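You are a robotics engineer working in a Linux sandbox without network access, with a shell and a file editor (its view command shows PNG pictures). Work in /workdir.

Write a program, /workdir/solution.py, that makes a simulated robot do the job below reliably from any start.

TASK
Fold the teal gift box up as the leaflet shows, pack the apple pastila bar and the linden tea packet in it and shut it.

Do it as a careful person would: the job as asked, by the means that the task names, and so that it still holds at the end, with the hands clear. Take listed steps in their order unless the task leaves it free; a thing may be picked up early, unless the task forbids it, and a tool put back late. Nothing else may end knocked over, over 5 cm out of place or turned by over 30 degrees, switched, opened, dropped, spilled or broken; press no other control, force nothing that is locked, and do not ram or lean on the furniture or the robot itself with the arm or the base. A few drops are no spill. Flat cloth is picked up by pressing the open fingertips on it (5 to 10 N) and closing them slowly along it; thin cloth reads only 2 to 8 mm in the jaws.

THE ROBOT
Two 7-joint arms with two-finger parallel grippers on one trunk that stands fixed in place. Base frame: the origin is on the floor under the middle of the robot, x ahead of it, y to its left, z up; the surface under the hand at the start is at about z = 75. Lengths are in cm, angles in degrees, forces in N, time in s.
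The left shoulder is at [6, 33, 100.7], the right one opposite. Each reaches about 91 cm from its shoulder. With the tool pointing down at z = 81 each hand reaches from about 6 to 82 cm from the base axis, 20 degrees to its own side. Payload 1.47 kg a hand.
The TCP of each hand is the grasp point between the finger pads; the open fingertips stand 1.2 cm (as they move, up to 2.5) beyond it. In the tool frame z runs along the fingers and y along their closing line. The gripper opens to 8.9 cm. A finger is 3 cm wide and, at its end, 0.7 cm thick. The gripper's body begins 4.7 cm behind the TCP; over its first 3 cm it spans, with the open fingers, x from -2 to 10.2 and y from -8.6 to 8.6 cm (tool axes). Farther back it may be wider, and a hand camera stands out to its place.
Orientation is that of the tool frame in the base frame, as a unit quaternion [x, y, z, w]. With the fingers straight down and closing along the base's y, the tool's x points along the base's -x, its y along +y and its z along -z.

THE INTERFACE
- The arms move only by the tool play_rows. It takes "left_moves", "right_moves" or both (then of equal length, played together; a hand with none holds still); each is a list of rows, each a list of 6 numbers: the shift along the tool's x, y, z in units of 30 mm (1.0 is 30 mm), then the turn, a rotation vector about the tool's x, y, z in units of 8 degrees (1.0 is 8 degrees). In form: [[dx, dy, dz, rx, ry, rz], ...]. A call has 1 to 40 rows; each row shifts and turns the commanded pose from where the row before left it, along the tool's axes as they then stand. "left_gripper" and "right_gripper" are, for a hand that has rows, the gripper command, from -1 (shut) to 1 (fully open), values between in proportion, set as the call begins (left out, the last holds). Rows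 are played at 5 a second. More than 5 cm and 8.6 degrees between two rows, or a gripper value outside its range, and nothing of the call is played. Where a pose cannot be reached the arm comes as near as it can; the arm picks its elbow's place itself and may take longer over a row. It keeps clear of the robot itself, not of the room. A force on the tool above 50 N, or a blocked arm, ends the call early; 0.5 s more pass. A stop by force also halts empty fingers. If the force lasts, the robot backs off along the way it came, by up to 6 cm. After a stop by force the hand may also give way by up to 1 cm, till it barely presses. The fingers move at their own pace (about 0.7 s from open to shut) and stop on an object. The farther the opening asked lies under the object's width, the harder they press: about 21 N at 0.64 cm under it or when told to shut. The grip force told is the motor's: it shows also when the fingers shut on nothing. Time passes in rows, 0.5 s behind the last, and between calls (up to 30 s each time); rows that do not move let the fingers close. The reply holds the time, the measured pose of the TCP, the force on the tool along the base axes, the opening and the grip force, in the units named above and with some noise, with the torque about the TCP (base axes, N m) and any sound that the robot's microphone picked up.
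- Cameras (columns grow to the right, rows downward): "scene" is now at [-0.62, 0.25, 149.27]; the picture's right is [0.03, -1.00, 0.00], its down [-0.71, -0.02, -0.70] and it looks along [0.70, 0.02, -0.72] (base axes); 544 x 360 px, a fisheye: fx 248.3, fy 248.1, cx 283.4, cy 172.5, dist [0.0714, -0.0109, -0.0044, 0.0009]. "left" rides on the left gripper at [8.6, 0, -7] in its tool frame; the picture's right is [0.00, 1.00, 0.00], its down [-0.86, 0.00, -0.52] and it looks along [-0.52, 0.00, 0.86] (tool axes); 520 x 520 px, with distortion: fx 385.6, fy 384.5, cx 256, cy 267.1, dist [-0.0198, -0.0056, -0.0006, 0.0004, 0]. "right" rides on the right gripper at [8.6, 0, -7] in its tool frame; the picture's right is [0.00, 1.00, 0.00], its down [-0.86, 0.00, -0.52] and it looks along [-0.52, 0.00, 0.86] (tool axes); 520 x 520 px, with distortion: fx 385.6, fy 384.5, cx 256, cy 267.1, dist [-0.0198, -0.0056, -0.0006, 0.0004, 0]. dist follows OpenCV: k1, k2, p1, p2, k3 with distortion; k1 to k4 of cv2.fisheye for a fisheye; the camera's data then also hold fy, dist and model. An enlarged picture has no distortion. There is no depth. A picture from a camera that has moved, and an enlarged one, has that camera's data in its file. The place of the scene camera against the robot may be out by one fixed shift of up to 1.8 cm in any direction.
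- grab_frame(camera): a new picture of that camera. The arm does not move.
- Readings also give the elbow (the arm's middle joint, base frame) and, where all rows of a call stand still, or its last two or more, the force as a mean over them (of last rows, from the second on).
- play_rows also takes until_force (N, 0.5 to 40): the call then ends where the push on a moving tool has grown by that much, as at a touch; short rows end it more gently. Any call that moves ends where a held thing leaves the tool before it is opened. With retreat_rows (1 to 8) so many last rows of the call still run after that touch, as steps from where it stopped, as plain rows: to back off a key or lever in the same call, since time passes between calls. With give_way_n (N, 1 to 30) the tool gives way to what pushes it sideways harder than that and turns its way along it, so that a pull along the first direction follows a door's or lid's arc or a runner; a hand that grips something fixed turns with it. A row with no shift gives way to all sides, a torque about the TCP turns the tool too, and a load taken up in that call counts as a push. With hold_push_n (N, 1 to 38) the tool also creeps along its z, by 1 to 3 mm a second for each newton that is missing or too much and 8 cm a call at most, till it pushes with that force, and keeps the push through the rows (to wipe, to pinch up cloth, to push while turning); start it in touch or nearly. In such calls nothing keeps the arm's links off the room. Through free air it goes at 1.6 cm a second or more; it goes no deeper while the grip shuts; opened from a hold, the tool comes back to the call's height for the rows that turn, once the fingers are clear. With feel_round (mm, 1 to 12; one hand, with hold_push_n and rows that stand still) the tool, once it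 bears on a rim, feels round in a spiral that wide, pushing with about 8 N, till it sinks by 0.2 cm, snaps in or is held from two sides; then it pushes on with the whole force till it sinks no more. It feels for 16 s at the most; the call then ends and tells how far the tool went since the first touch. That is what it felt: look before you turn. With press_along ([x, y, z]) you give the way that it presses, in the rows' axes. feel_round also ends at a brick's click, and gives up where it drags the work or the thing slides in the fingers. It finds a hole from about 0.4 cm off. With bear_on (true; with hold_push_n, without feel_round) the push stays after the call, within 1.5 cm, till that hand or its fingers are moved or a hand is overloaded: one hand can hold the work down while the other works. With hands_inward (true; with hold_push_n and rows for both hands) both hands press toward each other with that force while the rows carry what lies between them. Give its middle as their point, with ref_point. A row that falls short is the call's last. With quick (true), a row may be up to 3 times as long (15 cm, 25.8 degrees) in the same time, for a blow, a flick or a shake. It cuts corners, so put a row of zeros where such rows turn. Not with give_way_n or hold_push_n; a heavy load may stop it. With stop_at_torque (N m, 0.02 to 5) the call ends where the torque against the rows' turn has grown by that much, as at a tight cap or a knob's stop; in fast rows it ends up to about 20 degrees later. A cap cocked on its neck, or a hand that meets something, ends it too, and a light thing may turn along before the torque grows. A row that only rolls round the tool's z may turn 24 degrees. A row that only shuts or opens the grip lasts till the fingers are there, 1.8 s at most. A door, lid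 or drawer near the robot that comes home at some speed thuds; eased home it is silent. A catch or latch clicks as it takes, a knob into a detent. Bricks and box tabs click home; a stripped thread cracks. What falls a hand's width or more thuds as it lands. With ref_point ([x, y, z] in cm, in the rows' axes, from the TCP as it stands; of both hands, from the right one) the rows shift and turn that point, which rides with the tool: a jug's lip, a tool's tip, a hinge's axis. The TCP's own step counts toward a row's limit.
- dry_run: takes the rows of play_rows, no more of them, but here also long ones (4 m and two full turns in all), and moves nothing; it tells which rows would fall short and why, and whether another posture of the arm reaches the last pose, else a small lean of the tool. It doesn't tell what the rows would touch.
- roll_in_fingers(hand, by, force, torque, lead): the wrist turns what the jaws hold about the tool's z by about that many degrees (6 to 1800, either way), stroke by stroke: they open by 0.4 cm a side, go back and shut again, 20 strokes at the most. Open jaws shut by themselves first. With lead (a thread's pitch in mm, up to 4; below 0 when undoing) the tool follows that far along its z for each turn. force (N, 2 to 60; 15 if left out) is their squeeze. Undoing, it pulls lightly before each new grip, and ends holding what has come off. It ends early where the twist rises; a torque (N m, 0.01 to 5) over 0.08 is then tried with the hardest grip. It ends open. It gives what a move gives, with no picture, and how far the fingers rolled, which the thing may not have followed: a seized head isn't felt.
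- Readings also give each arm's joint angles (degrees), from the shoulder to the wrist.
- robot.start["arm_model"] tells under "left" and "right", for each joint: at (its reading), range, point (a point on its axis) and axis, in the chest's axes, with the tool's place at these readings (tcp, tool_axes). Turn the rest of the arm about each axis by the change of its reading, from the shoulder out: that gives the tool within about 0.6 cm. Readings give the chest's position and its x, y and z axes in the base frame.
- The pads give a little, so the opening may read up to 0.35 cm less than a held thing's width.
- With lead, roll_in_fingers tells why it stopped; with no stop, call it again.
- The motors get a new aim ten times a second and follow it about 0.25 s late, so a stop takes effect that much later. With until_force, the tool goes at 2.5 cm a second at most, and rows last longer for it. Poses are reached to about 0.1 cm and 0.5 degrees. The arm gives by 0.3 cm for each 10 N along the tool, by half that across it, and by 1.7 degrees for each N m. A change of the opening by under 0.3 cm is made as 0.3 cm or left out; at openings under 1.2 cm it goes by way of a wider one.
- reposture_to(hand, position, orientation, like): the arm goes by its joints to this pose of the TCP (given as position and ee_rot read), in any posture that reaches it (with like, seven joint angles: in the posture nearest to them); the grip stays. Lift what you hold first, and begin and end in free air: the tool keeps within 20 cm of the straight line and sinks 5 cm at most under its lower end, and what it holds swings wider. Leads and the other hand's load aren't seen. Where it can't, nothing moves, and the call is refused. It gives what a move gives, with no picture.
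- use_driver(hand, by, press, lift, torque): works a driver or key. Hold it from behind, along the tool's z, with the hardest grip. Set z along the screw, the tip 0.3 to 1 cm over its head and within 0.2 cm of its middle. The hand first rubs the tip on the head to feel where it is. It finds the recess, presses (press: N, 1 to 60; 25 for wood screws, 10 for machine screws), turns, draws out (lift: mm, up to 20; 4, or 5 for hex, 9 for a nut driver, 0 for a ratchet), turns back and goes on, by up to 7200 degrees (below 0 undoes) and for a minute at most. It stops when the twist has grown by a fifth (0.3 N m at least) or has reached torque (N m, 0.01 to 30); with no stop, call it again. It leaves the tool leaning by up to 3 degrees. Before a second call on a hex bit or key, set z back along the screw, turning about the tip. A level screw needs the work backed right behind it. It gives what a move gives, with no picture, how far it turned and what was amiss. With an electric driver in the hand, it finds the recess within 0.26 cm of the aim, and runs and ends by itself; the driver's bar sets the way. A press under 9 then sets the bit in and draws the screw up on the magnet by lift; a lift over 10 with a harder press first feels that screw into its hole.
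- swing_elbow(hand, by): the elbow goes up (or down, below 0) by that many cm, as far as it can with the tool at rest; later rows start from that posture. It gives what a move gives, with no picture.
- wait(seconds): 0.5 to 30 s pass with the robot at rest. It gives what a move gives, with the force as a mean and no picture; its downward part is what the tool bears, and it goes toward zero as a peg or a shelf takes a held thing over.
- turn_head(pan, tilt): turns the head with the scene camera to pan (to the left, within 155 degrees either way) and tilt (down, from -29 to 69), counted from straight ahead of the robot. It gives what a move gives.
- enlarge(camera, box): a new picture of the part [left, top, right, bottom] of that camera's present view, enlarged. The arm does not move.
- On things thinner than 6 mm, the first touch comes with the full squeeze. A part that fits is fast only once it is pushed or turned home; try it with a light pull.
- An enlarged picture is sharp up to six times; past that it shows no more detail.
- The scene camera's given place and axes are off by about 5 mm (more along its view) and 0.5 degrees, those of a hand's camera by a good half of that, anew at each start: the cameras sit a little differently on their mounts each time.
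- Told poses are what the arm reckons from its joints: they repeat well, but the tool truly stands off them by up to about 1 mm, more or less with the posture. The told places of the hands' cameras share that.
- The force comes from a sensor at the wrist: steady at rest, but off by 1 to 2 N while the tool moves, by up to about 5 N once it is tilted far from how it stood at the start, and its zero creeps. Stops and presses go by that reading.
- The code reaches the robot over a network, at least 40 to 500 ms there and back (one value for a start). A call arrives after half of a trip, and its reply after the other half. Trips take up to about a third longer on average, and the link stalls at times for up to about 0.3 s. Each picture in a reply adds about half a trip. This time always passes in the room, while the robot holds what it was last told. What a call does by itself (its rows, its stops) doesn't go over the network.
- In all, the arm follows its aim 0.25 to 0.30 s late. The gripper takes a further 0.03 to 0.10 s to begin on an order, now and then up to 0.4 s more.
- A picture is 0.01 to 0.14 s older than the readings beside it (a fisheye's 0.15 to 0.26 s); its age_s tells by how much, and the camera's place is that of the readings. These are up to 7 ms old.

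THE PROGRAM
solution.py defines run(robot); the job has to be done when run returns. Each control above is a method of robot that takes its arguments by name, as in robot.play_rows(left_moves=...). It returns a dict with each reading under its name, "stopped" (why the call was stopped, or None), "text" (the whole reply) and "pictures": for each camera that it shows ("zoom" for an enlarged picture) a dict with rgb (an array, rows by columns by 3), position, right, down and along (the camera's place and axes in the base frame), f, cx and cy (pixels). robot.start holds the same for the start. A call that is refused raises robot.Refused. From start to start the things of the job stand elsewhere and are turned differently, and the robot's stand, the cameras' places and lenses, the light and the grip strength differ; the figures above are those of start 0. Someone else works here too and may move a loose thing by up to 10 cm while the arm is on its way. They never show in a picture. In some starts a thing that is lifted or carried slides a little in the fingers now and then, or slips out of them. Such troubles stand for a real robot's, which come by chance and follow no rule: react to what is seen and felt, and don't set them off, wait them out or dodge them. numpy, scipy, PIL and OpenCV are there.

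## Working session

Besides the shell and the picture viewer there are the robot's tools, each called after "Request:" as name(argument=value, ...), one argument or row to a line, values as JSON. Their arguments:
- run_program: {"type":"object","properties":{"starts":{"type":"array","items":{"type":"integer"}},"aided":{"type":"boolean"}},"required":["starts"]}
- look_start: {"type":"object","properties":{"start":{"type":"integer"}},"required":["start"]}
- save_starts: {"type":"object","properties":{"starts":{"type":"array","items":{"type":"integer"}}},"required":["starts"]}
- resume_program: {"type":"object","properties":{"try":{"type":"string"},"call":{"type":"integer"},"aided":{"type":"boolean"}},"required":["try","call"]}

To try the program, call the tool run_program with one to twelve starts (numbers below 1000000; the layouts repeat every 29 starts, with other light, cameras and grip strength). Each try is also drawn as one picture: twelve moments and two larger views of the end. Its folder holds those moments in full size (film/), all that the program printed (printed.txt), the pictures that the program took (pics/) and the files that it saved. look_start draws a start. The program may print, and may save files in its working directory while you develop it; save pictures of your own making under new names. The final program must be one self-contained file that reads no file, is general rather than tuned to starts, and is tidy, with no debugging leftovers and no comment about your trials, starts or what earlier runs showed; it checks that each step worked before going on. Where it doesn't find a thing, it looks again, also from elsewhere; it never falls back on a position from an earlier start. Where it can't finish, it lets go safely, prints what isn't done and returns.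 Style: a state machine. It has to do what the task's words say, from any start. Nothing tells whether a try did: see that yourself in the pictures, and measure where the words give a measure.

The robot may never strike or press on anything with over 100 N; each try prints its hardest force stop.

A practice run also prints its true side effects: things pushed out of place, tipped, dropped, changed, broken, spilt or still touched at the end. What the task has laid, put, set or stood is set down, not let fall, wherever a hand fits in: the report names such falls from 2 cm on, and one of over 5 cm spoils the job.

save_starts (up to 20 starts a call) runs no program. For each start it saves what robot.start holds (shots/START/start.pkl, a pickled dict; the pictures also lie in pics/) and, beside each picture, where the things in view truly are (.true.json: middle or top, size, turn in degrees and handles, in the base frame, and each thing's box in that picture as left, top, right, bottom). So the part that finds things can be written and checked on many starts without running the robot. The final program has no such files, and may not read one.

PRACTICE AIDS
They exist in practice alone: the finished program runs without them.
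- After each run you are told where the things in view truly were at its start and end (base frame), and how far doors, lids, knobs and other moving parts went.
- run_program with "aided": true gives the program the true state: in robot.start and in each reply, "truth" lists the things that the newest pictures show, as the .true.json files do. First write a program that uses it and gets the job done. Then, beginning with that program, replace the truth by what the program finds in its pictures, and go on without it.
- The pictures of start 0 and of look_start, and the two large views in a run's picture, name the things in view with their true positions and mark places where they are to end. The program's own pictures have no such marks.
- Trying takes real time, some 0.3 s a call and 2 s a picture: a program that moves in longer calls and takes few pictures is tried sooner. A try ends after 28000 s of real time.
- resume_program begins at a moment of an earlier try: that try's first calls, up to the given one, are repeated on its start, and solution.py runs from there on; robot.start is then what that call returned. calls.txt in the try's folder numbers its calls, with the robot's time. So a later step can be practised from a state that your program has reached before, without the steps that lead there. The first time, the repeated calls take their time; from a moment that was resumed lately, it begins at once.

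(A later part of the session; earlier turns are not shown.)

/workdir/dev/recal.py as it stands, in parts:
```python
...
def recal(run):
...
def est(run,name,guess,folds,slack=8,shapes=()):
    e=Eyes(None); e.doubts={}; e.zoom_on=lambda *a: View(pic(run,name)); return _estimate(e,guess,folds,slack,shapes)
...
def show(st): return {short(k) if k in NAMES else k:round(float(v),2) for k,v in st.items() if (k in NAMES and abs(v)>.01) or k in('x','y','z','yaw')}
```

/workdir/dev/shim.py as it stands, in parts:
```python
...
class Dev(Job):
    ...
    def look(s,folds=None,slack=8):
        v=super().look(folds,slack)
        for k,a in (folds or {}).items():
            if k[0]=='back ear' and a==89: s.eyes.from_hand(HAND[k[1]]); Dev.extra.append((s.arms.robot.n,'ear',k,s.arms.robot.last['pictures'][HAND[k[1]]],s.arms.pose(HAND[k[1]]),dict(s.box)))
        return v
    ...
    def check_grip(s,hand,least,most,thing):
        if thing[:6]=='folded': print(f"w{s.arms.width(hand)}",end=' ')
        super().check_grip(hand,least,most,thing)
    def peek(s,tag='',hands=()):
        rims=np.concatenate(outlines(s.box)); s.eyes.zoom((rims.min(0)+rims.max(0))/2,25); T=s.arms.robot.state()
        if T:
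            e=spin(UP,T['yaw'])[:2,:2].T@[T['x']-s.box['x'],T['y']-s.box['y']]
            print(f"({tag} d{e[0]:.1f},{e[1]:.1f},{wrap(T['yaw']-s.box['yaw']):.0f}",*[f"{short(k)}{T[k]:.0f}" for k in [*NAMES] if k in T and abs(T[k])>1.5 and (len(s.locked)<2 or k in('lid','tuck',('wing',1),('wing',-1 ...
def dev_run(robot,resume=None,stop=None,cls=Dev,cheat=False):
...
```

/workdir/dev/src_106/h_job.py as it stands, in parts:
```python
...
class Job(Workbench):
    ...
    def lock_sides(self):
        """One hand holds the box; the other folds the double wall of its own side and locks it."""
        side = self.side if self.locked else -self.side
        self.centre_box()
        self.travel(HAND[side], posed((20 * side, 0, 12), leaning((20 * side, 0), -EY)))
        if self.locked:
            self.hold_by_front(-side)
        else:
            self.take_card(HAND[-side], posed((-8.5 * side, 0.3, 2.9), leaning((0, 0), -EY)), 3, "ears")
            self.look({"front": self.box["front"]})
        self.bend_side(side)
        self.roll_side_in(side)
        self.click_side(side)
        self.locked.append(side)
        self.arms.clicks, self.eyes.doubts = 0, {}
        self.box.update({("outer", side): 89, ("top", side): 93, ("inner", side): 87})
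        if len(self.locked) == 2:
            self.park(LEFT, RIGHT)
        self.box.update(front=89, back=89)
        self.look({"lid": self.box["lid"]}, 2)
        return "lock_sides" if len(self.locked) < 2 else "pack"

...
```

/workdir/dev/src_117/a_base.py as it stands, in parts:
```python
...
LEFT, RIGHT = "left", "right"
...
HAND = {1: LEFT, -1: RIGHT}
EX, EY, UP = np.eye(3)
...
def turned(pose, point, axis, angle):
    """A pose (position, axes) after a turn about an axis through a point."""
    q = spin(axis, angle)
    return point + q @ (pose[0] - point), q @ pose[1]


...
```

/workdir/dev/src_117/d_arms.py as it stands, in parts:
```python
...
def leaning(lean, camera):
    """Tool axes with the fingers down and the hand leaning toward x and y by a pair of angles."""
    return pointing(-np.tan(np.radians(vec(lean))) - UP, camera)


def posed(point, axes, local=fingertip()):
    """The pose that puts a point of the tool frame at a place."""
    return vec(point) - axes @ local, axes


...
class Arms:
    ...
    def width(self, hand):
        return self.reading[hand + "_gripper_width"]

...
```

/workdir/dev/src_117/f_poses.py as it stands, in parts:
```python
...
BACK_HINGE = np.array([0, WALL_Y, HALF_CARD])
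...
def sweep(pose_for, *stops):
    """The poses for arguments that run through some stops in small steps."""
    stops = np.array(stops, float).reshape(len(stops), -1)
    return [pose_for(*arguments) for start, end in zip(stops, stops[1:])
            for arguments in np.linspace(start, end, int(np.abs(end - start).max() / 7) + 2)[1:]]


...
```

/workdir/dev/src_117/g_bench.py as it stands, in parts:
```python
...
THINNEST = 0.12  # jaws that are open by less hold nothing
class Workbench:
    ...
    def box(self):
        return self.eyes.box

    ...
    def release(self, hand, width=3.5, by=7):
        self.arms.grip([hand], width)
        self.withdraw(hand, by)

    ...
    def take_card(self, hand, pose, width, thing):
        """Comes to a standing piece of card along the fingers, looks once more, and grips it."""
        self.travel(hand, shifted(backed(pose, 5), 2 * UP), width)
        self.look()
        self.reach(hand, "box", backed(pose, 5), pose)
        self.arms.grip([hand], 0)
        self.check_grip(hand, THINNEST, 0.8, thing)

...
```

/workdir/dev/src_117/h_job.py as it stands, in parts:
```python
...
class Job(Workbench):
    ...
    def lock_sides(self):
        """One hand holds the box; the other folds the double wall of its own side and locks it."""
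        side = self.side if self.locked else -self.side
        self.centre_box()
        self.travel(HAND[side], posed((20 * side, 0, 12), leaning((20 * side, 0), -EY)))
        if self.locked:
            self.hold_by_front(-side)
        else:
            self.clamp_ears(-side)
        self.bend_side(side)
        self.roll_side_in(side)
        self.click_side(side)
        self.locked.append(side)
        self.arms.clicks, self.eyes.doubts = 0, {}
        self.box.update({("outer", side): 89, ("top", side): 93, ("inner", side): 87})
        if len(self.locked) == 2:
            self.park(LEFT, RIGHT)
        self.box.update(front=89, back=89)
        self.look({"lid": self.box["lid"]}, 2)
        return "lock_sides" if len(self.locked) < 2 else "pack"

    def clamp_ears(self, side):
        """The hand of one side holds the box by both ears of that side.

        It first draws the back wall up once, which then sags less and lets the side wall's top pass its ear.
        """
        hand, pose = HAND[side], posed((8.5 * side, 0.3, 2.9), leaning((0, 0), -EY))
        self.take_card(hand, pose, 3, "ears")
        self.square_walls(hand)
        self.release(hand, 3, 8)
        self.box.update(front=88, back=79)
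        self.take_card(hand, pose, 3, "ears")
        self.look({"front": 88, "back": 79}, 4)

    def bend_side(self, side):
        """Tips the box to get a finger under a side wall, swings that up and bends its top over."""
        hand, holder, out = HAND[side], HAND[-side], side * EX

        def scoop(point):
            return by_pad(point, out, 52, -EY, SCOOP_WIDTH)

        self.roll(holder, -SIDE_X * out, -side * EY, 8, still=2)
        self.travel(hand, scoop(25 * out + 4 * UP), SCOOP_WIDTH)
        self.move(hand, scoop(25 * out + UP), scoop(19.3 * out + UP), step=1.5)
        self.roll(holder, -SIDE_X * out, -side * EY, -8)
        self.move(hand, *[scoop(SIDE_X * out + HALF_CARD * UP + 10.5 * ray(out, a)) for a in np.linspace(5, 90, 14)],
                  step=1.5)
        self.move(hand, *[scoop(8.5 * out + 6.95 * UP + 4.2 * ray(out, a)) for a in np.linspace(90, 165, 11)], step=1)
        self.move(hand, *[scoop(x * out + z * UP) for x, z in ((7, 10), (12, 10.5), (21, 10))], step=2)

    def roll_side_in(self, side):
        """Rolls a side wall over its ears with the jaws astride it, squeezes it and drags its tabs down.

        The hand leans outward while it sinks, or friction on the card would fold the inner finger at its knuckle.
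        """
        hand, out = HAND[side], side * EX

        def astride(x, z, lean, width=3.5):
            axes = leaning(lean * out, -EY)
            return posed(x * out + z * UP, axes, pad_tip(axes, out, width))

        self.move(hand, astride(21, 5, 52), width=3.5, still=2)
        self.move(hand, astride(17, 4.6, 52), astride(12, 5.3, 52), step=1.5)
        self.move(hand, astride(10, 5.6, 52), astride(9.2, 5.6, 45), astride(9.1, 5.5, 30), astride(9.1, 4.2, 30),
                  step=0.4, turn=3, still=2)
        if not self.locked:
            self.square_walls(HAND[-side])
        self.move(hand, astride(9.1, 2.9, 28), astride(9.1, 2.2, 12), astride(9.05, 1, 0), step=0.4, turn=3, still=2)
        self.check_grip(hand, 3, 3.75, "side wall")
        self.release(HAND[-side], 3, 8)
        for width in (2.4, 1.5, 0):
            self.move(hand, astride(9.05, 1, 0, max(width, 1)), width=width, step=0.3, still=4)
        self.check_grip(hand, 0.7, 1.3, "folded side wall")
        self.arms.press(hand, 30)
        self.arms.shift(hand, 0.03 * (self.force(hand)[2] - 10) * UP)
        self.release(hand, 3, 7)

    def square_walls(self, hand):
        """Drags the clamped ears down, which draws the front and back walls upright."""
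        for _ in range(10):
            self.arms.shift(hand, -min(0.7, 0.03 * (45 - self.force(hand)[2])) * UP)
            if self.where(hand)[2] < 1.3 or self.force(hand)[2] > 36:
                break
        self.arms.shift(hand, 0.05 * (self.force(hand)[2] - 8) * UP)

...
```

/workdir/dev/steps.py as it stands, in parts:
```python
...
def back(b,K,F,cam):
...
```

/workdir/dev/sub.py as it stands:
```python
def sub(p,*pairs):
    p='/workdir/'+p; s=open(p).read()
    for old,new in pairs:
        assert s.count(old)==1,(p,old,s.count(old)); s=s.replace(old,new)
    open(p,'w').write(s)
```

View /workdir/pics/m.png

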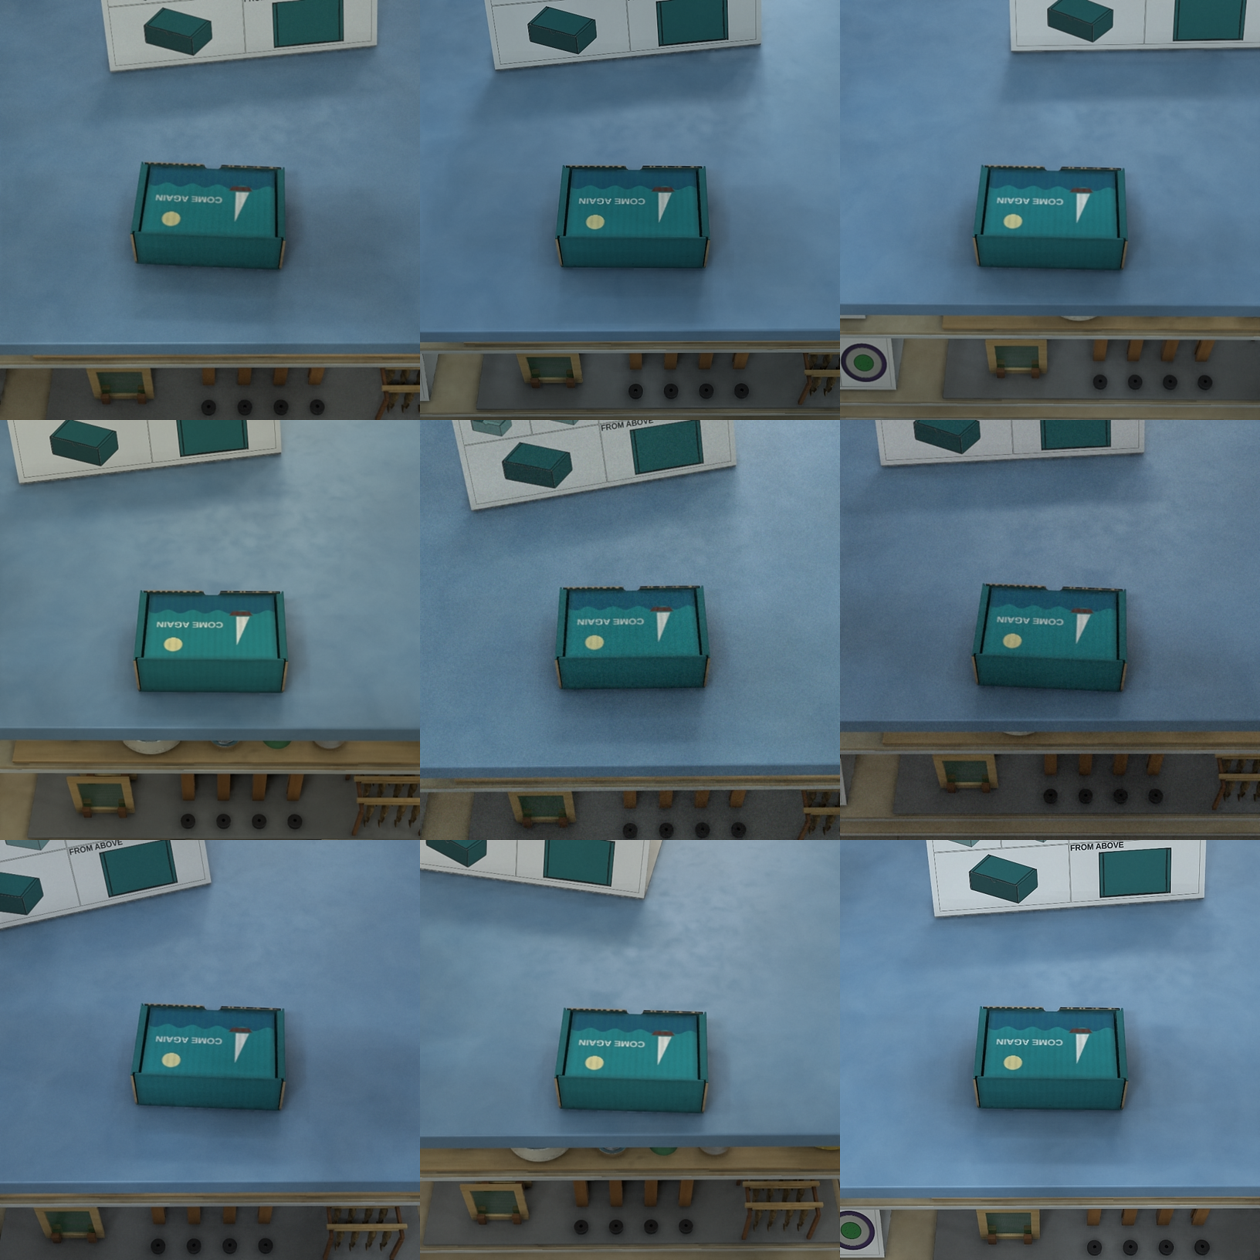

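```bash
cd /workdir && python3 - <<'E'
from PIL import Image
fs=['186_zoom','203_zoom','206_zoom','220_zoom','223_zoom','275_zoom']
ims=[]
for f in fs:
    im=Image.open(f'runs/117_start63/pics/{f}.png').convert('RGB'); w,h=im.size
    ims.append(im.crop((int(w*.15),int(h*.25),int(w*.85),int(h*.75))).resize((640,457),Image.LANCZOS))
M=Image.new('RGB',(1280,3*457))
for k,i in enumerate(ims): M.paste(i,(640*(k%2),457*(k//2)))
M.save('pics/m.png')
E
cat > dev/t63.py <<'E'
from recal import *
run='117_start63'
st=recal(run); print(show(st))
st.update(x=50,y=0,yaw=90,front=85,back=75,lid=-25)
for s in (1,-1): st['front ear',s]=st['back ear',s]=89
for n in ('186_zoom','203_zoom','206_zoom','220_zoom','223_zoom'):
    g=dict(st)
    if n in('223_zoom',): g.update(front=88,back=79)
    r,a,_=est(run,n,g,{'front':range(76,96,2),'back':range(66,94,2),'lid':-25})
    print(n,round(a,2),{k:v for k,v in show(r).items() if k in('x','y','yaw','F','B','lid')}); st.update({k:r[k] for k in('x','y','yaw')})
E
cd dev && python3 t63.py; cat ../src/g_bench.py
```

```text
{'yaw': 291.95, 'x': 48.7, 'y': -2.23, 'z': 74.76}
186_zoom 0.83 {'F': 87.39, 'B': 71.42, 'lid': -29.54, 'yaw': 90.53, 'x': 50.42, 'y': -0.72}
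203_zoom 0.89 {'F': 87.77, 'B': 73.66, 'lid': -29.74, 'yaw': 90.51, 'x': 50.64, 'y': -0.67}
206_zoom 0.89 {'F': 87.96, 'B': 73.84, 'lid': -29.98, 'yaw': 90.5, 'x': 50.63, 'y': -0.68}
220_zoom 0.73 {'F': 88.76, 'B': 98.91, 'lid': -21.48, 'yaw': 90.81, 'x': 50.66, 'y': -0.73}
223_zoom 0.74 {'F': 88.55, 'B': 98.74, 'lid': -21.23, 'yaw': 90.83, 'x': 50.67, 'y': -0.69}


# ---------------------------------------------------------------- moves that the steps share

OVER_WALLS = 10.0  # the height at which fingertips carry a packet over the box
THINNEST = 0.12  # jaws that are open by less hold nothing


class Workbench:
    """Moves round the box. Poses are in the box frame unless said otherwise."""

    def __init__(self, robot):
        self.arms = Arms(robot)
        self.eyes = Eyes(self.arms)
        self.troubles = (Failed, robot.Refused)
        self.held = {}  # the packet in a hand

    @property
    def box(self):
        return self.eyes.box

    def in_base(self, pose):
        return compose(box_frame(self.box), pose)

    def in_box(self, points):
        origin, axes = box_frame(self.box)
        return (points - origin) @ axes

    def aim(self, hand):
        return relative(box_frame(self.box), self.arms.aim[hand])

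    def where(self, hand, local=fingertip()):
        position, axes = self.arms.pose(hand)
        return self.in_box(position + axes @ local)

    def force(self, hand):
        return self.arms.force(hand) @ box_frame(self.box)[1]

    def look(self, folds=None, slack=8):
        """Brings the model in step with the box, which has to be about where it was left."""
        expected = self.box
        state, share, view = self.eyes.estimate(expected, folds or {}, slack)
        if share < 0.4:
            raise Failed("the box does not look as it should")
        self.eyes.box = state
        if apart(state, expected) > 3:
            raise Failed("the box is not where it was left")
        return view

    def sticks_out(self, view, flap):
        """Whether a view shows a flap that should be folded in about as it lay in the flat blank."""
        return any(agreement(view, {**self.box, flap: angle}, [flap]) > 0.6 for angle in range(-25, 46, 5))

    def move(self, hand, *way, **options):
        return self.arms.play({hand: [self.in_base(pose) for pose in way]}, **options)

    def travel(self, hand, pose, width=None, **options):
        self.arms.travel({hand: self.in_base(pose)}, width, **options)

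    def roll(self, hand, point, axis, angle, **options):
        """Turns a hand, with what it holds, about an axis."""
        steps = np.linspace(0, angle, int(abs(angle) / 6) + 2)[1:]
        self.move(hand, *[turned(self.aim(hand), point, axis, a) for a in steps], **options)

    def withdraw(self, hand, by):
        self.arms.shift(hand, -by * self.arms.aim[hand][1][:, 2])

    def release(self, hand, width=3.5, by=7):
        self.arms.grip([hand], width)
        self.withdraw(hand, by)

    def park(self, *hands):
        self.arms.travel({hand: parked(hand, self.box) for hand in hands})
        for hand in hands:
            self.arms.straighten(hand)

    def reachable(self, hand, leans, pose_for):
        """The first of some leans with which a hand gets to a pose."""
        for lean in leans:
            if self.arms.reaches(hand, self.in_base(pose_for(lean))):
                return lean
        raise Failed(f"the box is out of the {hand} hand's reach")

    def check_grip(self, hand, least, most, thing):
        if not least <= self.arms.width(hand) <= most:
            raise Failed(f"the {hand} hand, {self.arms.width(hand):.1f} cm open, does not hold the {thing}")

    def reach(self, hand, thing, *way):
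        """Moves a hand close by a thing that it is not meant to touch."""
        if self.move(hand, *way, step=2, until_force=10):
            raise Failed(f"a finger ran into the {thing}")

    def take_card(self, hand, pose, width, thing):
        """Comes to a standing piece of card along the fingers, looks once more, and grips it."""
        self.travel(hand, shifted(backed(pose, 5), 2 * UP), width)
        self.look()
        self.reach(hand, "box", backed(pose, 5), pose)
        self.arms.grip([hand], 0)
        self.check_grip(hand, THINNEST, 0.8, thing)

    def take_front_wall(self, hand, x, lean, camera, angle=None, height=3.9):
        """Grips the front wall as a handle, and turns it to an angle if one is given."""
        self.take_card(hand, on_front_wall(x, self.box["front"], lean, camera, height), 4, "front wall")
        if angle is not None:
            self.move(hand, on_front_wall(x, angle, lean, camera, height), still=1)
            self.box["front"] = angle
        self.look({"front": self.box["front"]}, 3)

    def carry_box(self, hand, *stops):
        """Slides the box over the table by the wall that a hand holds."""
        grip, states = self.aim(hand), glide(self.box, *stops)
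        try:
            self.arms.play({hand: [compose(box_frame(state), grip) for state in states]}, still=2, carrying=True)
        finally:
            position, axes = compose(self.arms.pose(hand), relative(grip, (np.zeros(3), np.eye(3))))
            self.box.update(x=position[0], y=position[1], yaw=np.degrees(np.arctan2(axes[1, 0], axes[0, 0])))
        self.check_grip(hand, THINNEST, 0.8, "front wall")

    def feel(self, hand, direction, force, stride, thing):
        """Steps along a direction till the hand pushes that way with about a force."""
        for _ in range(12):
            felt = -self.force(hand) @ direction
            if felt > 0.8 * force:
                return
            step = stride if felt < 0.4 * force else 0.05 * (force - felt)
            self.move(hand, shifted(self.aim(hand), step * direction), step=0.2, still=2)
        raise Failed(f"{thing} was not felt")

    def hold_down(self, hand, pose, force):
        """Presses on the box from a pose just over it, and stays pressing."""
        self.move(hand, pose, step=2)
        self.arms.press(hand, force, bear_on=True)
        if self.force(hand)[2] < force / 3:
            raise Failed("the box is not held down")

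    # -------- packets

    @staticmethod
    def grasp_pose(packet):
        """The pose, in the base frame, for taking a packet by its long sides."""
        along = spin(UP, wrap(packet.yaw, 180))[:, 0]
        return posed(packet.place + 0.55 * UP, leaning((0, 0), along), fingertip(packet.size[1]))

    def pick(self, packet):
        """Takes a packet up, and tells with which hand."""
        hand, width = LEFT if packet.place[1] > 0 else RIGHT, packet.size[1]
        for _ in range(4):
            expected = packet.place
            self.arms.travel({hand: shifted(self.grasp_pose(packet), 9 * UP)}, FULL_WIDTH, still=2)
            if not self.eyes.find_packet(packet, self.eyes.from_hand(hand), expected, 20):
                view = self.eyes.view_from_above(hand, expected, distance=36)
                if not self.eyes.find_packet(packet, view, expected, 25):
                    raise Failed(f"the {packet.name} is not where it was")
            elif np.linalg.norm(packet.place - expected) < 1.5:
                break
        grasp = self.grasp_pose(packet)
        self.arms.travel({hand: shifted(grasp, 8 * UP)}, width + 2.5)
        if self.arms.play({hand: [grasp]}, step=1, until_force=6):
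            raise Failed(f"a finger met something beside the {packet.name}")
        self.arms.grip([hand], width - 0.35)
        self.held[hand] = packet
        self.arms.play({hand: [shifted(grasp, 1.5 * UP)]}, step=1, still=1, carrying=True)
        self.check_packet(hand)
        return hand

    def holds_packet(self, hand):
        return hand in self.held and -0.25 < self.arms.width(hand) - self.held[hand].size[1] < 0.4

    def check_packet(self, hand):
        if not self.holds_packet(hand):
            raise Failed(f"the {hand} hand does not hold the {self.held[hand].name}")

    def lower(self, hand, level):
        """Lowers a packet till it touches, and tells whether it has come down to a level over the table."""
        tip = fingertip(self.arms.width(hand))
        goal = shifted(self.arms.aim[hand], (level + 0.05 - self.where(hand, tip)[2]) * UP)
        self.arms.play({hand: [goal]}, step=0.25, until_force=4)
        return self.where(hand, tip)[2] < level + 2.5

    def leave_packet(self, hand):
        self.release(hand, self.held.pop(hand).size[1] + 1, 13)

    def let_go(self):
        """Puts back what a hand holds, frees both hands and takes them out of the way."""
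        for hand in SIDE:
            self.arms.aim[hand] = self.arms.pose(hand)
        for hand in sorted(SIDE, key=lambda hand: -self.where(hand)[2]):
            for _ in range(2):
                try:
                    self.clear_hand(hand)
                    break
                except self.troubles as trouble:
                    print(f"The {hand} hand is not clear: {trouble}.")
                    self.arms.raise_elbow(hand)
            else:
                self.arms.reposture(hand, parked(hand, self.box))

    def clear_hand(self, hand):
        if self.holds_packet(hand):
            self.arms.shift(hand, (OVER_WALLS - self.where(hand)[2]) * UP)
            self.arms.travel({hand: shifted(self.grasp_pose(self.held[hand]), 9 * UP)})
            self.lower(hand, 0)
            self.leave_packet(hand)
        self.held.pop(hand, None)
        if np.linalg.norm(self.arms.aim[hand][0] - parked(hand, self.box)[0]) > 3:
            width = self.arms.width(hand)
            self.release(hand, max(width + 2, 7) if width > THINNEST else 0, 9)
            self.arms.shift(hand, max(0, 20 - self.where(hand)[2]) * UP)
            self.park(hand)
```

View /workdir/pics/m.png

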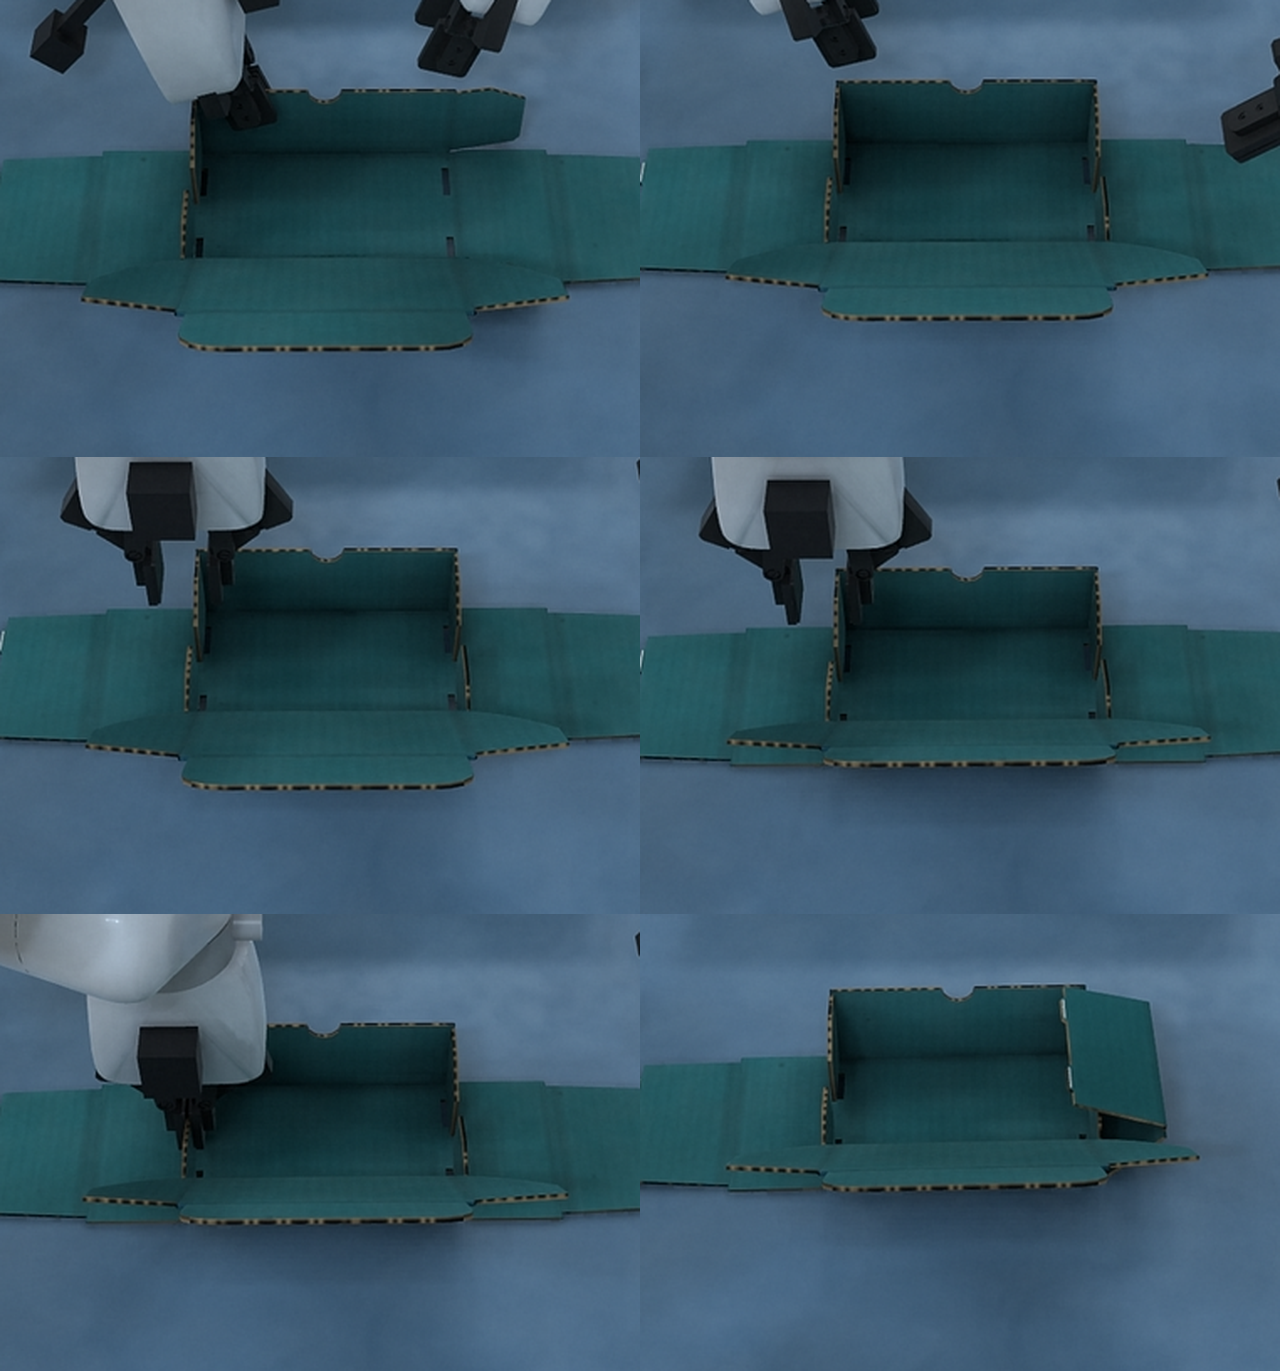

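```bash
cd /workdir && sed -n 1,110p src/b_model.py && cat src/f_poses.py | sed -n 1,140p
```

```text
# ---------------------------------------------------------------- the box

HALF_CARD = 0.15
WALL_Y, SIDE_X, LID_X, LID_LENGTH = 5.4, 8.83, 7.7, 10.44
FRONT_HEIGHT = 6.25


class Panel:
    """A convex piece of the flat blank, hinged to its parent along its first edge."""

    def __init__(self, parent, outline, creases=()):
        self.parent = parent
        self.corners = corners = np.array([(x, y, HALF_CARD) for x, y in outline])
        edges = np.roll(corners, -1, 0) - corners
        lengths = np.linalg.norm(edges, axis=1)
        normals = np.cross(edges, UP) / lengths[:, None]
        self.normals = normals * np.sign(normals[0] @ (corners[0] - corners.mean(0)))
        self.offsets = (self.normals * corners).sum(1)
        self.axis = np.cross(UP, self.normals[0])
        marks = [(i, t) for i, length in enumerate(lengths)
                 for n in [max(1, round(length / 0.6))] for t in (np.arange(n) + 0.5) / n]
        self.rim = np.array([corners[i] + t * edges[i] for i, t in marks])
        self.rim_normals = np.array([self.normals[i] for i, _ in marks])
        self.rim_is_cut = np.array([i not in (0, *creases) for i, _ in marks])


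def make_panels():
    def across(points):
        return [(-points[0][0], points[0][1]), *points, *[(-x, y) for x, y in points[:0:-1]]]

    panels = {
        "floor": Panel(None, across([(SIDE_X, -WALL_Y), (SIDE_X, WALL_Y)]), (1, 2, 3)),
        "front": Panel("floor", across([(8.5, -WALL_Y), (8.5, -WALL_Y - FRONT_HEIGHT)]), (1, 3)),
        "back": Panel("floor", across([(8.5, WALL_Y), (8.5, 11.71)]), (1, 2, 3)),
        "lid": Panel("back", across([(LID_X, 11.71), (LID_X, 22.15)]), (1, 2, 3)),
        "tuck": Panel("lid", across([(7.25, 22.15), (7.25, 25.9), (6.7, 27.05), (5.3, 27.8)])),
    }
    for s in (1, -1):
        def strip(x0, y0, x1, y1):
            return [(s * x0, -y0), (s * x0, y0), (s * x1, y1), (s * x1, -y1)]

        for wall, t in (("front", -1), ("back", 1)):
            ear = [(8.5, 11.45), (8.5, 5.7), (13.45, 5.7), (13.45, 9.9), (11.0, 11.32)]
            panels[wall + " ear", s] = Panel(wall, [(s * x, t * y) for x, y in ear])
        panels["outer", s] = Panel("floor", strip(SIDE_X, 5.55, 15.13, 5.55), (2,))
        panels["top", s] = Panel(("outer", s), strip(15.13, 5.1, 15.81, 5.1), (2,))
        panels["inner", s] = Panel(("top", s), strip(15.81, 5.1, 21.85, 4.87))
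        wing = [(LID_X, 21.5), (LID_X, 11.85), (9.6, 12.45), (11.5, 14.1), (13.1, 16.45), (13.1, 19.6)]
        panels["wing", s] = Panel("lid", [(s * x, y) for x, y in wing])
    return panels


PANELS = make_panels()


def box_frame(state):
    return np.array([state["x"], state["y"], state["z"]]), spin(UP, state["yaw"])


def apart(state, other):
    """About how far the ends of the floor lie apart in two states."""
    shift = np.hypot(state["x"] - other["x"], state["y"] - other["y"])
    return shift + SIDE_X * np.radians(abs(wrap(state["yaw"] - other["yaw"])))


def placements(state):
    """Where each panel lies in the base frame: a rotation and a shift from the flat blank.

    A state holds the box's x, y, z and yaw, and under each panel's name the angle of its fold.
    The floor's is the angle by which it is tipped about its front edge.
    """
    placed = {}
    for name, panel in PANELS.items():
        axes, shift = placed[panel.parent] if panel.parent else box_frame(state)[::-1]
        fold, hinge = spin(panel.axis, state[name]), panel.corners[0]
        placed[name] = axes @ fold, shift + axes @ (hinge - fold @ hinge)
    return placed


def outlines(state):
    return [PANELS[name].corners @ axes.T + shift for name, (axes, shift) in placements(state).items()]


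class Packet:
    """One of the things to pack, and where it was last seen."""

    def __init__(self, name, colour, size):
        self.name, self.colour, self.size = name, colour, np.array(size)
        self.radius = np.linalg.norm(size[:2]) / 2
        self.place, self.yaw, self.fell_in = None, 0.0, False

    def corners(self, x, y, z, yaw):
        cube = np.array([(i, j, k) for i in (-0.5, 0.5) for j in (-0.5, 0.5) for k in (0, 1)])
        return (cube * self.size) @ spin(UP, yaw).T + [x, y, z]


# ---------------------------------------------------------------- hand poses in the box frame

FRONT_HINGE = np.array([0, -WALL_Y, HALF_CARD])
BACK_HINGE = np.array([0, WALL_Y, HALF_CARD])
LID_HINGE = np.array([0, WALL_Y, 6.46])
SCOOP_WIDTH, PINCH_WIDTH, SADDLE_WIDTH = 6.2, 5.2, 4.3


def sweep(pose_for, *stops):
    """The poses for arguments that run through some stops in small steps."""
    stops = np.array(stops, float).reshape(len(stops), -1)
    return [pose_for(*arguments) for start, end in zip(stops, stops[1:])
            for arguments in np.linspace(start, end, int(np.abs(end - start).max() / 7) + 2)[1:]]


def by_pad(point, toward, lean, camera, width):
    """Open jaws that lean toward a direction, with the tip of the finger on that side at a point."""
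    axes = leaning(lean * toward, camera)
    return posed(point, axes, pad_tip(axes, toward, width))


def by_front_edge(x, lean, camera, angle=0, drop=0.0, gap=0.0, width=3.5):
    """The outer pad at a gap from the front wall's edge, its lowest point by drop under that edge.

    The hand leans along the wall, away from its camera.
    """
    axes = spin(np.cross(camera, UP), lean) @ leaning((0, -5), camera)
    point = FRONT_HINGE + x * EX + FRONT_HEIGHT * ray(-EY, angle) - gap * EY
    return posed(point + (1.5 * cos_sin(lean)[1] - drop) * UP, axes, pad_tip(axes, -EY, width))


def on_front_wall(x, angle, lean, camera, height=3.9):
    """Jaws over the front wall as it stands at an angle, the hand leaning along the wall."""
    axes = spin(EX, 90 - angle) @ leaning((lean, 0), camera)
    return posed(FRONT_HINGE + x * EX + height * ray(-EY, angle), axes)


def behind_back_wall(radius, angle, lean, camera):
    """Shut fingers against the outside of the back wall as it stands at an angle."""
    point = BACK_HINGE + radius * ray(EY, angle) + 1.3 * ray(EY, angle - 90)
    return posed(point, leaning((0, lean), camera), BALL)


def by_ear(side, end, outward, inward, lean, height=1.4):
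    """Shut fingers near an ear, counted from its hinge: along the wall, and into the box."""
    return posed((side * (8.5 + outward), end * (5.5 - inward), height), leaning((side * lean, 0), -EY))


def on_lid_corner(lid):
    """The left hand's jaws on a far corner of the lid. The lid's angle counts from level and wide open."""
    along = ray(EY, lid)
    return posed(LID_HINGE + 4.9 * EX + 9.3 * along, pointing(-EX - along, EX - along))


def on_tuck_end(lid, fold):
    """The left hand's jaws on an end of the folded tuck flap."""
    along = ray(EY, lid + fold)
    point = LID_HINGE + 5 * EX + LID_LENGTH * ray(EY, lid) + 3.6 * along
    return posed(point, pointing(-EX - 0.7 * along[2] * along, along))


def wing_grip(side, lid, fold):
    """Jaws on a wing of the lid."""
    along, inward = ray(EY, lid), ray(EY, lid + 90)
    across = np.array(cos_sin(fold)) @ [side * EX, inward]
    c, s = cos_sin(55)
    point = LID_HINGE + side * LID_X * EX + 6 * along + 2.3 * across
    return posed(point, pointing(-c * across - s * along, s * across - c * along))


def wing_pinch(side, lid, x, gap=3.1, width=PINCH_WIDTH):
    """Jaws round the lid's side, the inner pad at a gap from the lid."""
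    along, inward = ray(EY, lid), ray(EY, lid + 90)
    c, s = cos_sin(28)
    axes = pointing(-c * side * EX - s * along, s * side * EX - c * along)
    return posed(LID_HINGE + side * x * EX + 5.2 * along + gap * inward, axes, pad_tip(axes, inward, width))


def behind_tuck(lid, fold, radius):
    """The right hand's shut fingers against the outside of the tuck flap."""
    point = LID_HINGE + LID_LENGTH * ray(EY, lid) + radius * ray(EY, lid + fold) + 1.3 * ray(EY, lid + fold - 90)
    return posed(point + EX, leaning((0, 10), -EX), BALL)


def astride_tuck(lid, fold, tilt=0):
    """The right hand's open jaws astride the tuck flap's crease, which keeps the flap folded."""
    skew = 15
    radius = (SADDLE_WIDTH - 0.36) * cos_sin(fold / 2 + skew)[1] / cos_sin(fold)[1]
    axes = spin(EX, -skew - tilt) @ pointing(ray(EY, lid + fold) - ray(EY, lid), -EX)
    point = LID_HINGE + (LID_LENGTH - radius) * ray(EY, lid) - HALF_CARD * ray(EY, lid + 90)
    return posed(point, axes, pad_tip(axes, EY, SADDLE_WIDTH))


def backstop(gap):
    """The left hand's shut fingers behind the back wall, so that the box cannot slide."""
    return posed((0, WALL_Y + 1.15 + gap, 4.3), pointing((-0.5, -0.55, -0.72), EX), BALL)


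def glide(state, *stops):
    """The states that the box passes on its way through stops of x, y and yaw."""
    states = [state]
    for x, y, yaw in stops:
        start = states[-1]
        change = np.array([x - start["x"], y - start["y"], wrap(yaw - start["yaw"])])
        count = int(np.abs(change / [2, 2, 5]).max()) + 1
        states += [{**start, **{k: start[k] + d * i / count for k, d in zip(("x", "y", "yaw"), change)}}
                   for i in range(1, count + 1)]
    return states[1:]
```

```bash
cd /workdir && cat dev/ov.py | head -40; ls dev; cat runs/116_start34/solution.py; cat runs/116_start34/printed.txt | cut -c1-3000
```

```text
import sys,json,glob,time; sys.path.insert(0,'/workdir/dev')
from shim import *
def overlay(v,st,S=1.5):
    e=Edges(v,st).search(.4); im=cv2.resize(np.uint8(v.rgb[...,::-1]),None,fx=S,fy=S,interpolation=cv2.INTER_CUBIC)
    for p,f,g,u in zip(e.pixels,e.found,e.gap,e.unhidden):
        cv2.circle(im,tuple(int(round((c+.5)*S-.5)) for c in p),2,(0,255,0) if f and abs(g)<.2*e.scale else (0,0,255) if u else (255,0,255),-1)
    return im
def looks(run): return {l[0]:l for l in pickle.load(open(glob.glob(f'/workdir/runs/{run}/looks.pkl')[0],'rb'))}
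def sheet(ims,cols=3,size=500):
    ims=[cv2.resize(i,(size,size),interpolation=cv2.INTER_AREA) for i in ims]; ims+=[np.zeros_like(ims[0])]*(-len(ims)%cols)
    cv2.imwrite('/workdir/pics/m.png',np.vstack([np.hstack(ims[i:i+cols]) for i in range(0,len(ims),cols)]))
if __name__=='__main__':
    ims=[]
    for a in sys.argv[1:]:
        run,ns=a.split(':'); L=looks(run)
        for n in ns.split(','): l=L[int(n)]; ims.append(overlay(View(l[1]),l[4]))
    sheet(ims,min(3,len(ims)))
__pycache__
barx.py
claims
faults.py
geo.py
inj.py
k
kin.py
lib.py
lint.py
mont.py
ortho.py
ov.py
p
post.py
prim.py
recal.py
relook.py
s27.pkl
shim.py
side_exp.py
sol_dev.py
solution_076.py
solution_106.py
solution_117.py
src_072
src_082
src_084
src_093
src_100
src_106
src_117
steps.py
sub.py
t63.py
t_lid.py
top.py
vis.py
import sys; sys.path.insert(0,'/workdir/dev')
from shim import *
class D(Dev):
    def break_off(s,state,t): print(t); raise Stop
    def move(s,hand,*way,**o):
        r=super().move(hand,*way,**o)
        if o.get('turn')==3: print(); s.peek('',[RIGHT,LEFT]); print('w',s.arms.width(hand),end=' ')
        return r
    def square_walls(s,hand):
        sh=s.arms.shift
        def shift(h,by): sh(h,by); print(); s.peek(f'z{s.where(hand)[2]:.2f}',[RIGHT,LEFT])
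        s.arms.shift=shift; super().square_walls(hand); del s.arms.shift
    def click_side(s,side): print(); s.peek('before click'); super().click_side(side); s.peek('after')
def run(robot): dev_run(robot,resume='111_start34/job_196*',cls=D,stop='pack')

#196 lock_sides F89 B72 L-28: 
(z2.93 d-0.1,0.0,0 F88 B70 lid-30 Rfe91 Rbe91  r[-0.  1.  1.] l[ 3.  5. 13.]) 
(z2.62 d-0.1,0.0,-0 F90 B73 lid-30 Rfe91 Rbe91  r[-1.  1.  1.] l[ 2.  6. 19.]) 
(z2.19 d-0.2,-0.1,0 F93 B79 lid-30 Rfe90 Rbe90  r[-1.  0.  1.] l[ 3.  6. 22.]) 
(z1.77 d-0.2,-0.1,0 F93 B84 lid-30 Rfe90 Rbe90  r[-1.  0.  1.] l[ 4.  5. 26.]) 
(z1.31 d-0.2,-0.1,0 F93 B90 lid-30 Rfe90 Rbe90  r[-1.  1.  1.] l[ 5.  3. 27.]) 
(z0.98 d-0.2,-0.1,0 F93 B93 lid-30 Rfe90 Rbe90  r[-1.  1.  1.] l[ 4.  2. 30.]) 
(z0.94 d-0.1,0.1,0 F93 B92 lid-30 Rfe90 Rbe90  r[-1.  1.  1.] l[ 1. -3. 10.]) 
( d-0.1,0.2,0 F88 B79 Rfe90 Rbe90 Lfe90 Lbe93 Lo90 Lt69 Li23  r[-1.  1.  5.] l[ 1. -1. -1.]) w 3.55 
(z2.85 d-0.1,0.1,-0 F89 B79 Rfe91 Rbe91 Lfe89 Lbe94 Lo89 Lt71 Li22  r[-1. -0.  4.] l[ 3.  5. 12.]) 
(z2.68 d-0.2,0.0,-1 F90 B81 Rfe92 Rbe92 Lfe89 Lbe92 Lo89 Lt75 Li20  r[-1. -1.  4.] l[ 3.  3. 19.]) 
(z2.21 d-0.2,0.0,-1 F91 B86 Rfe91 Rbe92 Lfe90 Lbe90 Lo89 Lt76 Li19  r[-1.  0.  4.] l[ 3.  3. 24.]) 
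(z1.79 d-0.2,0.0,-1 F91 B91 Rfe91 Rbe92 Lfe90 Lbe90 Lo89 Lt76 Li18  r[-1.  1.  4.] l[ 3.  1. 25.]) 
(z1.72 d-0.2,0.0,-1 F91 B91 Rfe92 Rbe92 Lfe90 Lbe90 Lo89 Lt76 Li18  r[-0. -0.  3.] l[ 5.  6. 37.]) 
(z1.72 d-0.2,0.1,-0 F91 B91 Rfe90 Rbe90 Lfe90 Lbe90 Lo89 Lt76 Li19  r[-1.  1.  4.] l[ 1. -2. 10.]) 
( d-0.2,0.1,-0 F91 B91 Rfe90 Rbe90 Lfe90 Lbe90 Lo90 Lt98 Li55  r[1. 0. 1.] l[ 1. -2. 10.]) w 3.53 w0.91 
(before click d-0.3,0.0,0 F91 B83 Rfe90 Rbe86 Lfe90 Lbe90 Lo90 Lt80 Li100 ) [260 heard click, click] (after d-0.4,-0.1,-0 B88 lid-30 Rfe90 Rbe86 Lfe90 Lbe90 Lo90 Lt90 Li90 ) 
#263 lock_sides F89 B89 L-29: <269 a0.93 e0.14,-0.39,-0.1> 
( d-0.2,0.3,0 F89 Rfe90 Rbe90 Ro90 Rt92 Ri8 Lfe90 Lbe90 Lo90 Lt90 Li90  r[-3.  0.  0.] l[ 2. -1.  2.]) w 3.53 
( d-0.1,0.2,-0 F89 B88 Rfe90 Rbe90 Ro90 Rt99 Ri57 Lfe90 Lbe90 Lo90 Lt90 Li90  r[0. 0. 0.] l[-0.  0.  0.]) w 3.53 w0.91 
(before click d0.1,0.0,-0 F89 B88 Rfe90 Rbe90 Ro90 Rt78 Ri101 Lfe90 Lo90 Lt90 Li90 ) [295 heard click, click] (after d0.0,-0.0,0 F89 lid-30 Rfe90 Rbe90 Ro90 Rt93 Ri86 Lfe90 Lo90 Lt90 Li90 ) [299 left hand out of: row 1] 
#300 pack F89 B89 L-29: real 623s
```

```bash
cd /workdir && cat dev/sub.py && python3 - <<'E'
import sys; sys.path.insert(0,'dev')
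from sub import sub
sub('src/f_poses.py',('''def on_lid_corner(lid):''','''def on_back_ear(side, angle):
    """Jaws on a back ear alone, as the back wall stands at an angle."""
    return turned(posed((8.5 * side, 2.3, 3.2), leaning((0, 0), -EY)), BACK_HINGE, EX, angle - 90)


def on_lid_corner(lid):'''))
s=open('src/h_job.py').read()
a=s.index('    def clamp_ears('); b=s.index('    def bend_side(')
s=s[:a]+s[b:]
a=s.index('    def square_walls('); b=s.index('    def click_side(')
s=s[:a]+'''    def square_back_wall(self, side):
        """Regrips the back ear alone, and turns the back wall by it up to its stop and a little way back.

        If the wall sagged, its other ear would be in the way of the side wall's top; at its stop, its corner would.
        """
        hand, grip, sag = HAND[side], partial(on_back_ear, side), min(self.box["back"], 80)
        self.arms.grip([hand], 2)
        self.move(hand, grip(sag), step=1, still=1)
        self.arms.grip([hand], 0)
        self.check_grip(hand, THINNEST, 0.8, "back ear")
        self.move(hand, *sweep(grip, sag, 99), step=0.4, turn=3, still=2)
        self.move(hand, grip(94), step=0.4, turn=3, still=2)

'''+s[b:]
open('src/h_job.py','w').write(s)
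sub('src/h_job.py',
('''            self.clamp_ears(-side)
''','''            self.take_card(HAND[-side], posed((-8.5 * side, 0.3, 2.9), leaning((0, 0), -EY)), 3, "ears")
            self.look({"front": self.box["front"], "back": self.box["back"]}, 4)
'''),
('''        self.click_side(side)
        self.locked.append(side)
''','''        self.click_side(side)
        if not self.locked:
            self.release(HAND[-side], 3, 8)
        self.locked.append(side)
'''),
('''            self.square_walls(HAND[-side])
''','''            self.square_back_wall(-side)
'''),
('''        self.release(HAND[-side], 3, 8)
        for width in''','''        if self.locked:
            self.release(HAND[-side], 3, 8)
        for width in'''))
E
diff dev/src_117/h_job.py src/h_job.py; grep -n "def turned" -A6 src/*.py; grep -n "def play" -A45 src/d_arms.py
cat > solution.py <<'E'
import sys; sys.path.insert(0,'/workdir/dev')
from shim import *
class D(Dev):
    watch=False
    def break_off(s,state,t): print(t); raise Stop
    def move(s,hand,*way,**o):
        r=super().move(hand,*way,**o)
        if o.get('turn')==3 or s.watch: print(); s.peek('',[RIGHT,LEFT]); print('w',s.arms.width(hand),end=' ')
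        return r
    def square_back_wall(s,side):
        s.watch=True; super().square_back_wall(side); s.watch=False
    def click_side(s,side): print(); s.peek('before click',[RIGHT,LEFT]); super().click_side(side); s.peek('after')
    def lock_sides(s):
        r=super().lock_sides(); s.peek('end'); raise Stop
def run(robot): dev_run(robot,resume='111_start34/job_196*',cls=D,stop='pack')
E
```

```text
def sub(p,*pairs):
    p='/workdir/'+p; s=open(p).read()
    for old,new in pairs:
        assert s.count(old)==1,(p,old,s.count(old)); s=s.replace(old,new)
    open(p,'w').write(s)
353c353,354
<             self.clamp_ears(-side)
---
>             self.take_card(HAND[-side], posed((-8.5 * side, 0.3, 2.9), leaning((0, 0), -EY)), 3, "ears")
>             self.look({"front": self.box["front"], "back": self.box["back"]}, 4)
356a358,359
>         if not self.locked:
>             self.release(HAND[-side], 3, 8)
366,378d368
<     def clamp_ears(self, side):
<         """The hand of one side holds the box by both ears of that side.
< 
<         It first draws the back wall up once, which then sags less and lets the side wall's top pass its ear.
<         """
<         hand, pose = HAND[side], posed((8.5 * side, 0.3, 2.9), leaning((0, 0), -EY))
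<         self.take_card(hand, pose, 3, "ears")
<         self.square_walls(hand)
<         self.release(hand, 3, 8)
<         self.box.update(front=88, back=79)
<         self.take_card(hand, pose, 3, "ears")
<         self.look({"front": 88, "back": 79}, 4)
< 
411c401
<             self.square_walls(HAND[-side])
---
>             self.square_back_wall(-side)
414c404,405
<         self.release(HAND[-side], 3, 8)
---
>         if self.locked:
>             self.release(HAND[-side], 3, 8)
422,428c413,424
<     def square_walls(self, hand):
<         """Drags the clamped ears down, which draws the front and back walls upright."""
<         for _ in range(10):
<             self.arms.shift(hand, -min(0.7, 0.03 * (45 - self.force(hand)[2])) * UP)
<             if self.where(hand)[2] < 1.3 or self.force(hand)[2] > 36:
<                 break
<         self.arms.shift(hand, 0.05 * (self.force(hand)[2] - 8) * UP)
---
>     def square_back_wall(self, side):
>         """Regrips the back ear alone, and turns the back wall by it up to its stop and a little way back.
> 
>         If the wall sagged, its other ear would be in the way of the side wall's top; at its stop, its corner would.
>         """
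>         hand, grip, sag = HAND[side], partial(on_back_ear, side), min(self.box["back"], 80)
>         self.arms.grip([hand], 2)
>         self.move(hand, grip(sag), step=1, still=1)
>         self.arms.grip([hand], 0)
>         self.check_grip(hand, THINNEST, 0.8, "back ear")
>         self.move(hand, *sweep(grip, sag, 99), step=0.4, turn=3, still=2)
>         self.move(hand, grip(94), step=0.4, turn=3, still=2)
src/a_base.py:67:def turned(pose, point, axis, angle):
src/a_base.py-68-    """A pose (position, axes) after a turn about an axis through a point."""
src/a_base.py-69-    q = spin(axis, angle)
src/a_base.py-70-    return point + q @ (pose[0] - point), q @ pose[1]
src/a_base.py-71-
src/a_base.py-72-
src/a_base.py-73-def shifted(pose, by):
116:    def play(self, ways, width=None, step=3.0, turn=7.0, still=0, carrying=False, **options):
117-        """Takes each hand through its poses. Tells whether an expected touch ended the move.
118-
119-        Card that slides off shut fingers stops a move as a lost load does; unless carrying, the move goes on.
120-        """
121-        poses = self.subdivide(ways, step, turn)
122-        poses = {hand: way + way[-1:] * still for hand, way in poses.items()}
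123-        while any(poses.values()):
124-            for hand, way in poses.items():
125-                steps = map(relative, [self.aim[hand], *way], way[:40])
126-                options[hand + "_moves"] = [[*map(float, np.r_[p / 3, rotvec(r) / 8])] for p, r in steps]
127-                if width is not None:
128-                    options[hand + "_gripper"] = min(1.0, 2 * width / FULL_WIDTH - 1)
129-            reply = self.call("play_rows", **options)
130-            short = "out of reach" in reply["text"]
131-            for hand, way in poses.items():
132-                goal = way[:40][-1]
133-                lost = reply["stopped"] or short or "hold_push_n" in options
134-                self.aim[hand] = self.pose(hand) if lost else goal
135-                if short and np.linalg.norm(self.pose(hand)[0] - goal[0]) > 2:
136-                    raise Failed(f"the {hand} hand fell short of its aim")
137-            if not reply["stopped"]:
138-                poses = {hand: way[40:] for hand, way in poses.items()}
139-            elif "until_force" in options and "as was asked" in reply["text"]:
140-                return True
141-            elif "left the tool" not in reply["text"]:
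142-                raise Failed(f"the move was stopped: {reply['stopped']}")
143-            elif carrying:
144-                raise Failed("the load slipped out of the fingers")
145-            elif "hold_push_n" in options:
146-                break
147-            else:
148-                row = int(re.search(r"stopped in row (\d+)", reply["text"]).group(1))
149-                rest = {hand: way[min(row, len(way) - 1):] for hand, way in poses.items()}
150-                poses = self.subdivide(rest, step, turn)
151-        return False
152-
153-    def route(self, hand, goal):
154-        """A straight way to a pose, rolling the way round that the wrist's last joint allows."""
155-        start = self.aim[hand]
156-        bend = np.cross(start[1][:, 2], goal[1][:, 2])
157-        angle = np.degrees(np.arctan2(np.linalg.norm(bend), start[1][:, 2] @ goal[1][:, 2]))
158-        swing = bend / (np.linalg.norm(bend) + 1e-12) * angle
159-        short = rotvec((from_rotvec(swing) @ start[1]).T @ goal[1])[2]
160-        ways = []
161-        for roll in (short, short - np.copysign(360, short)):
```

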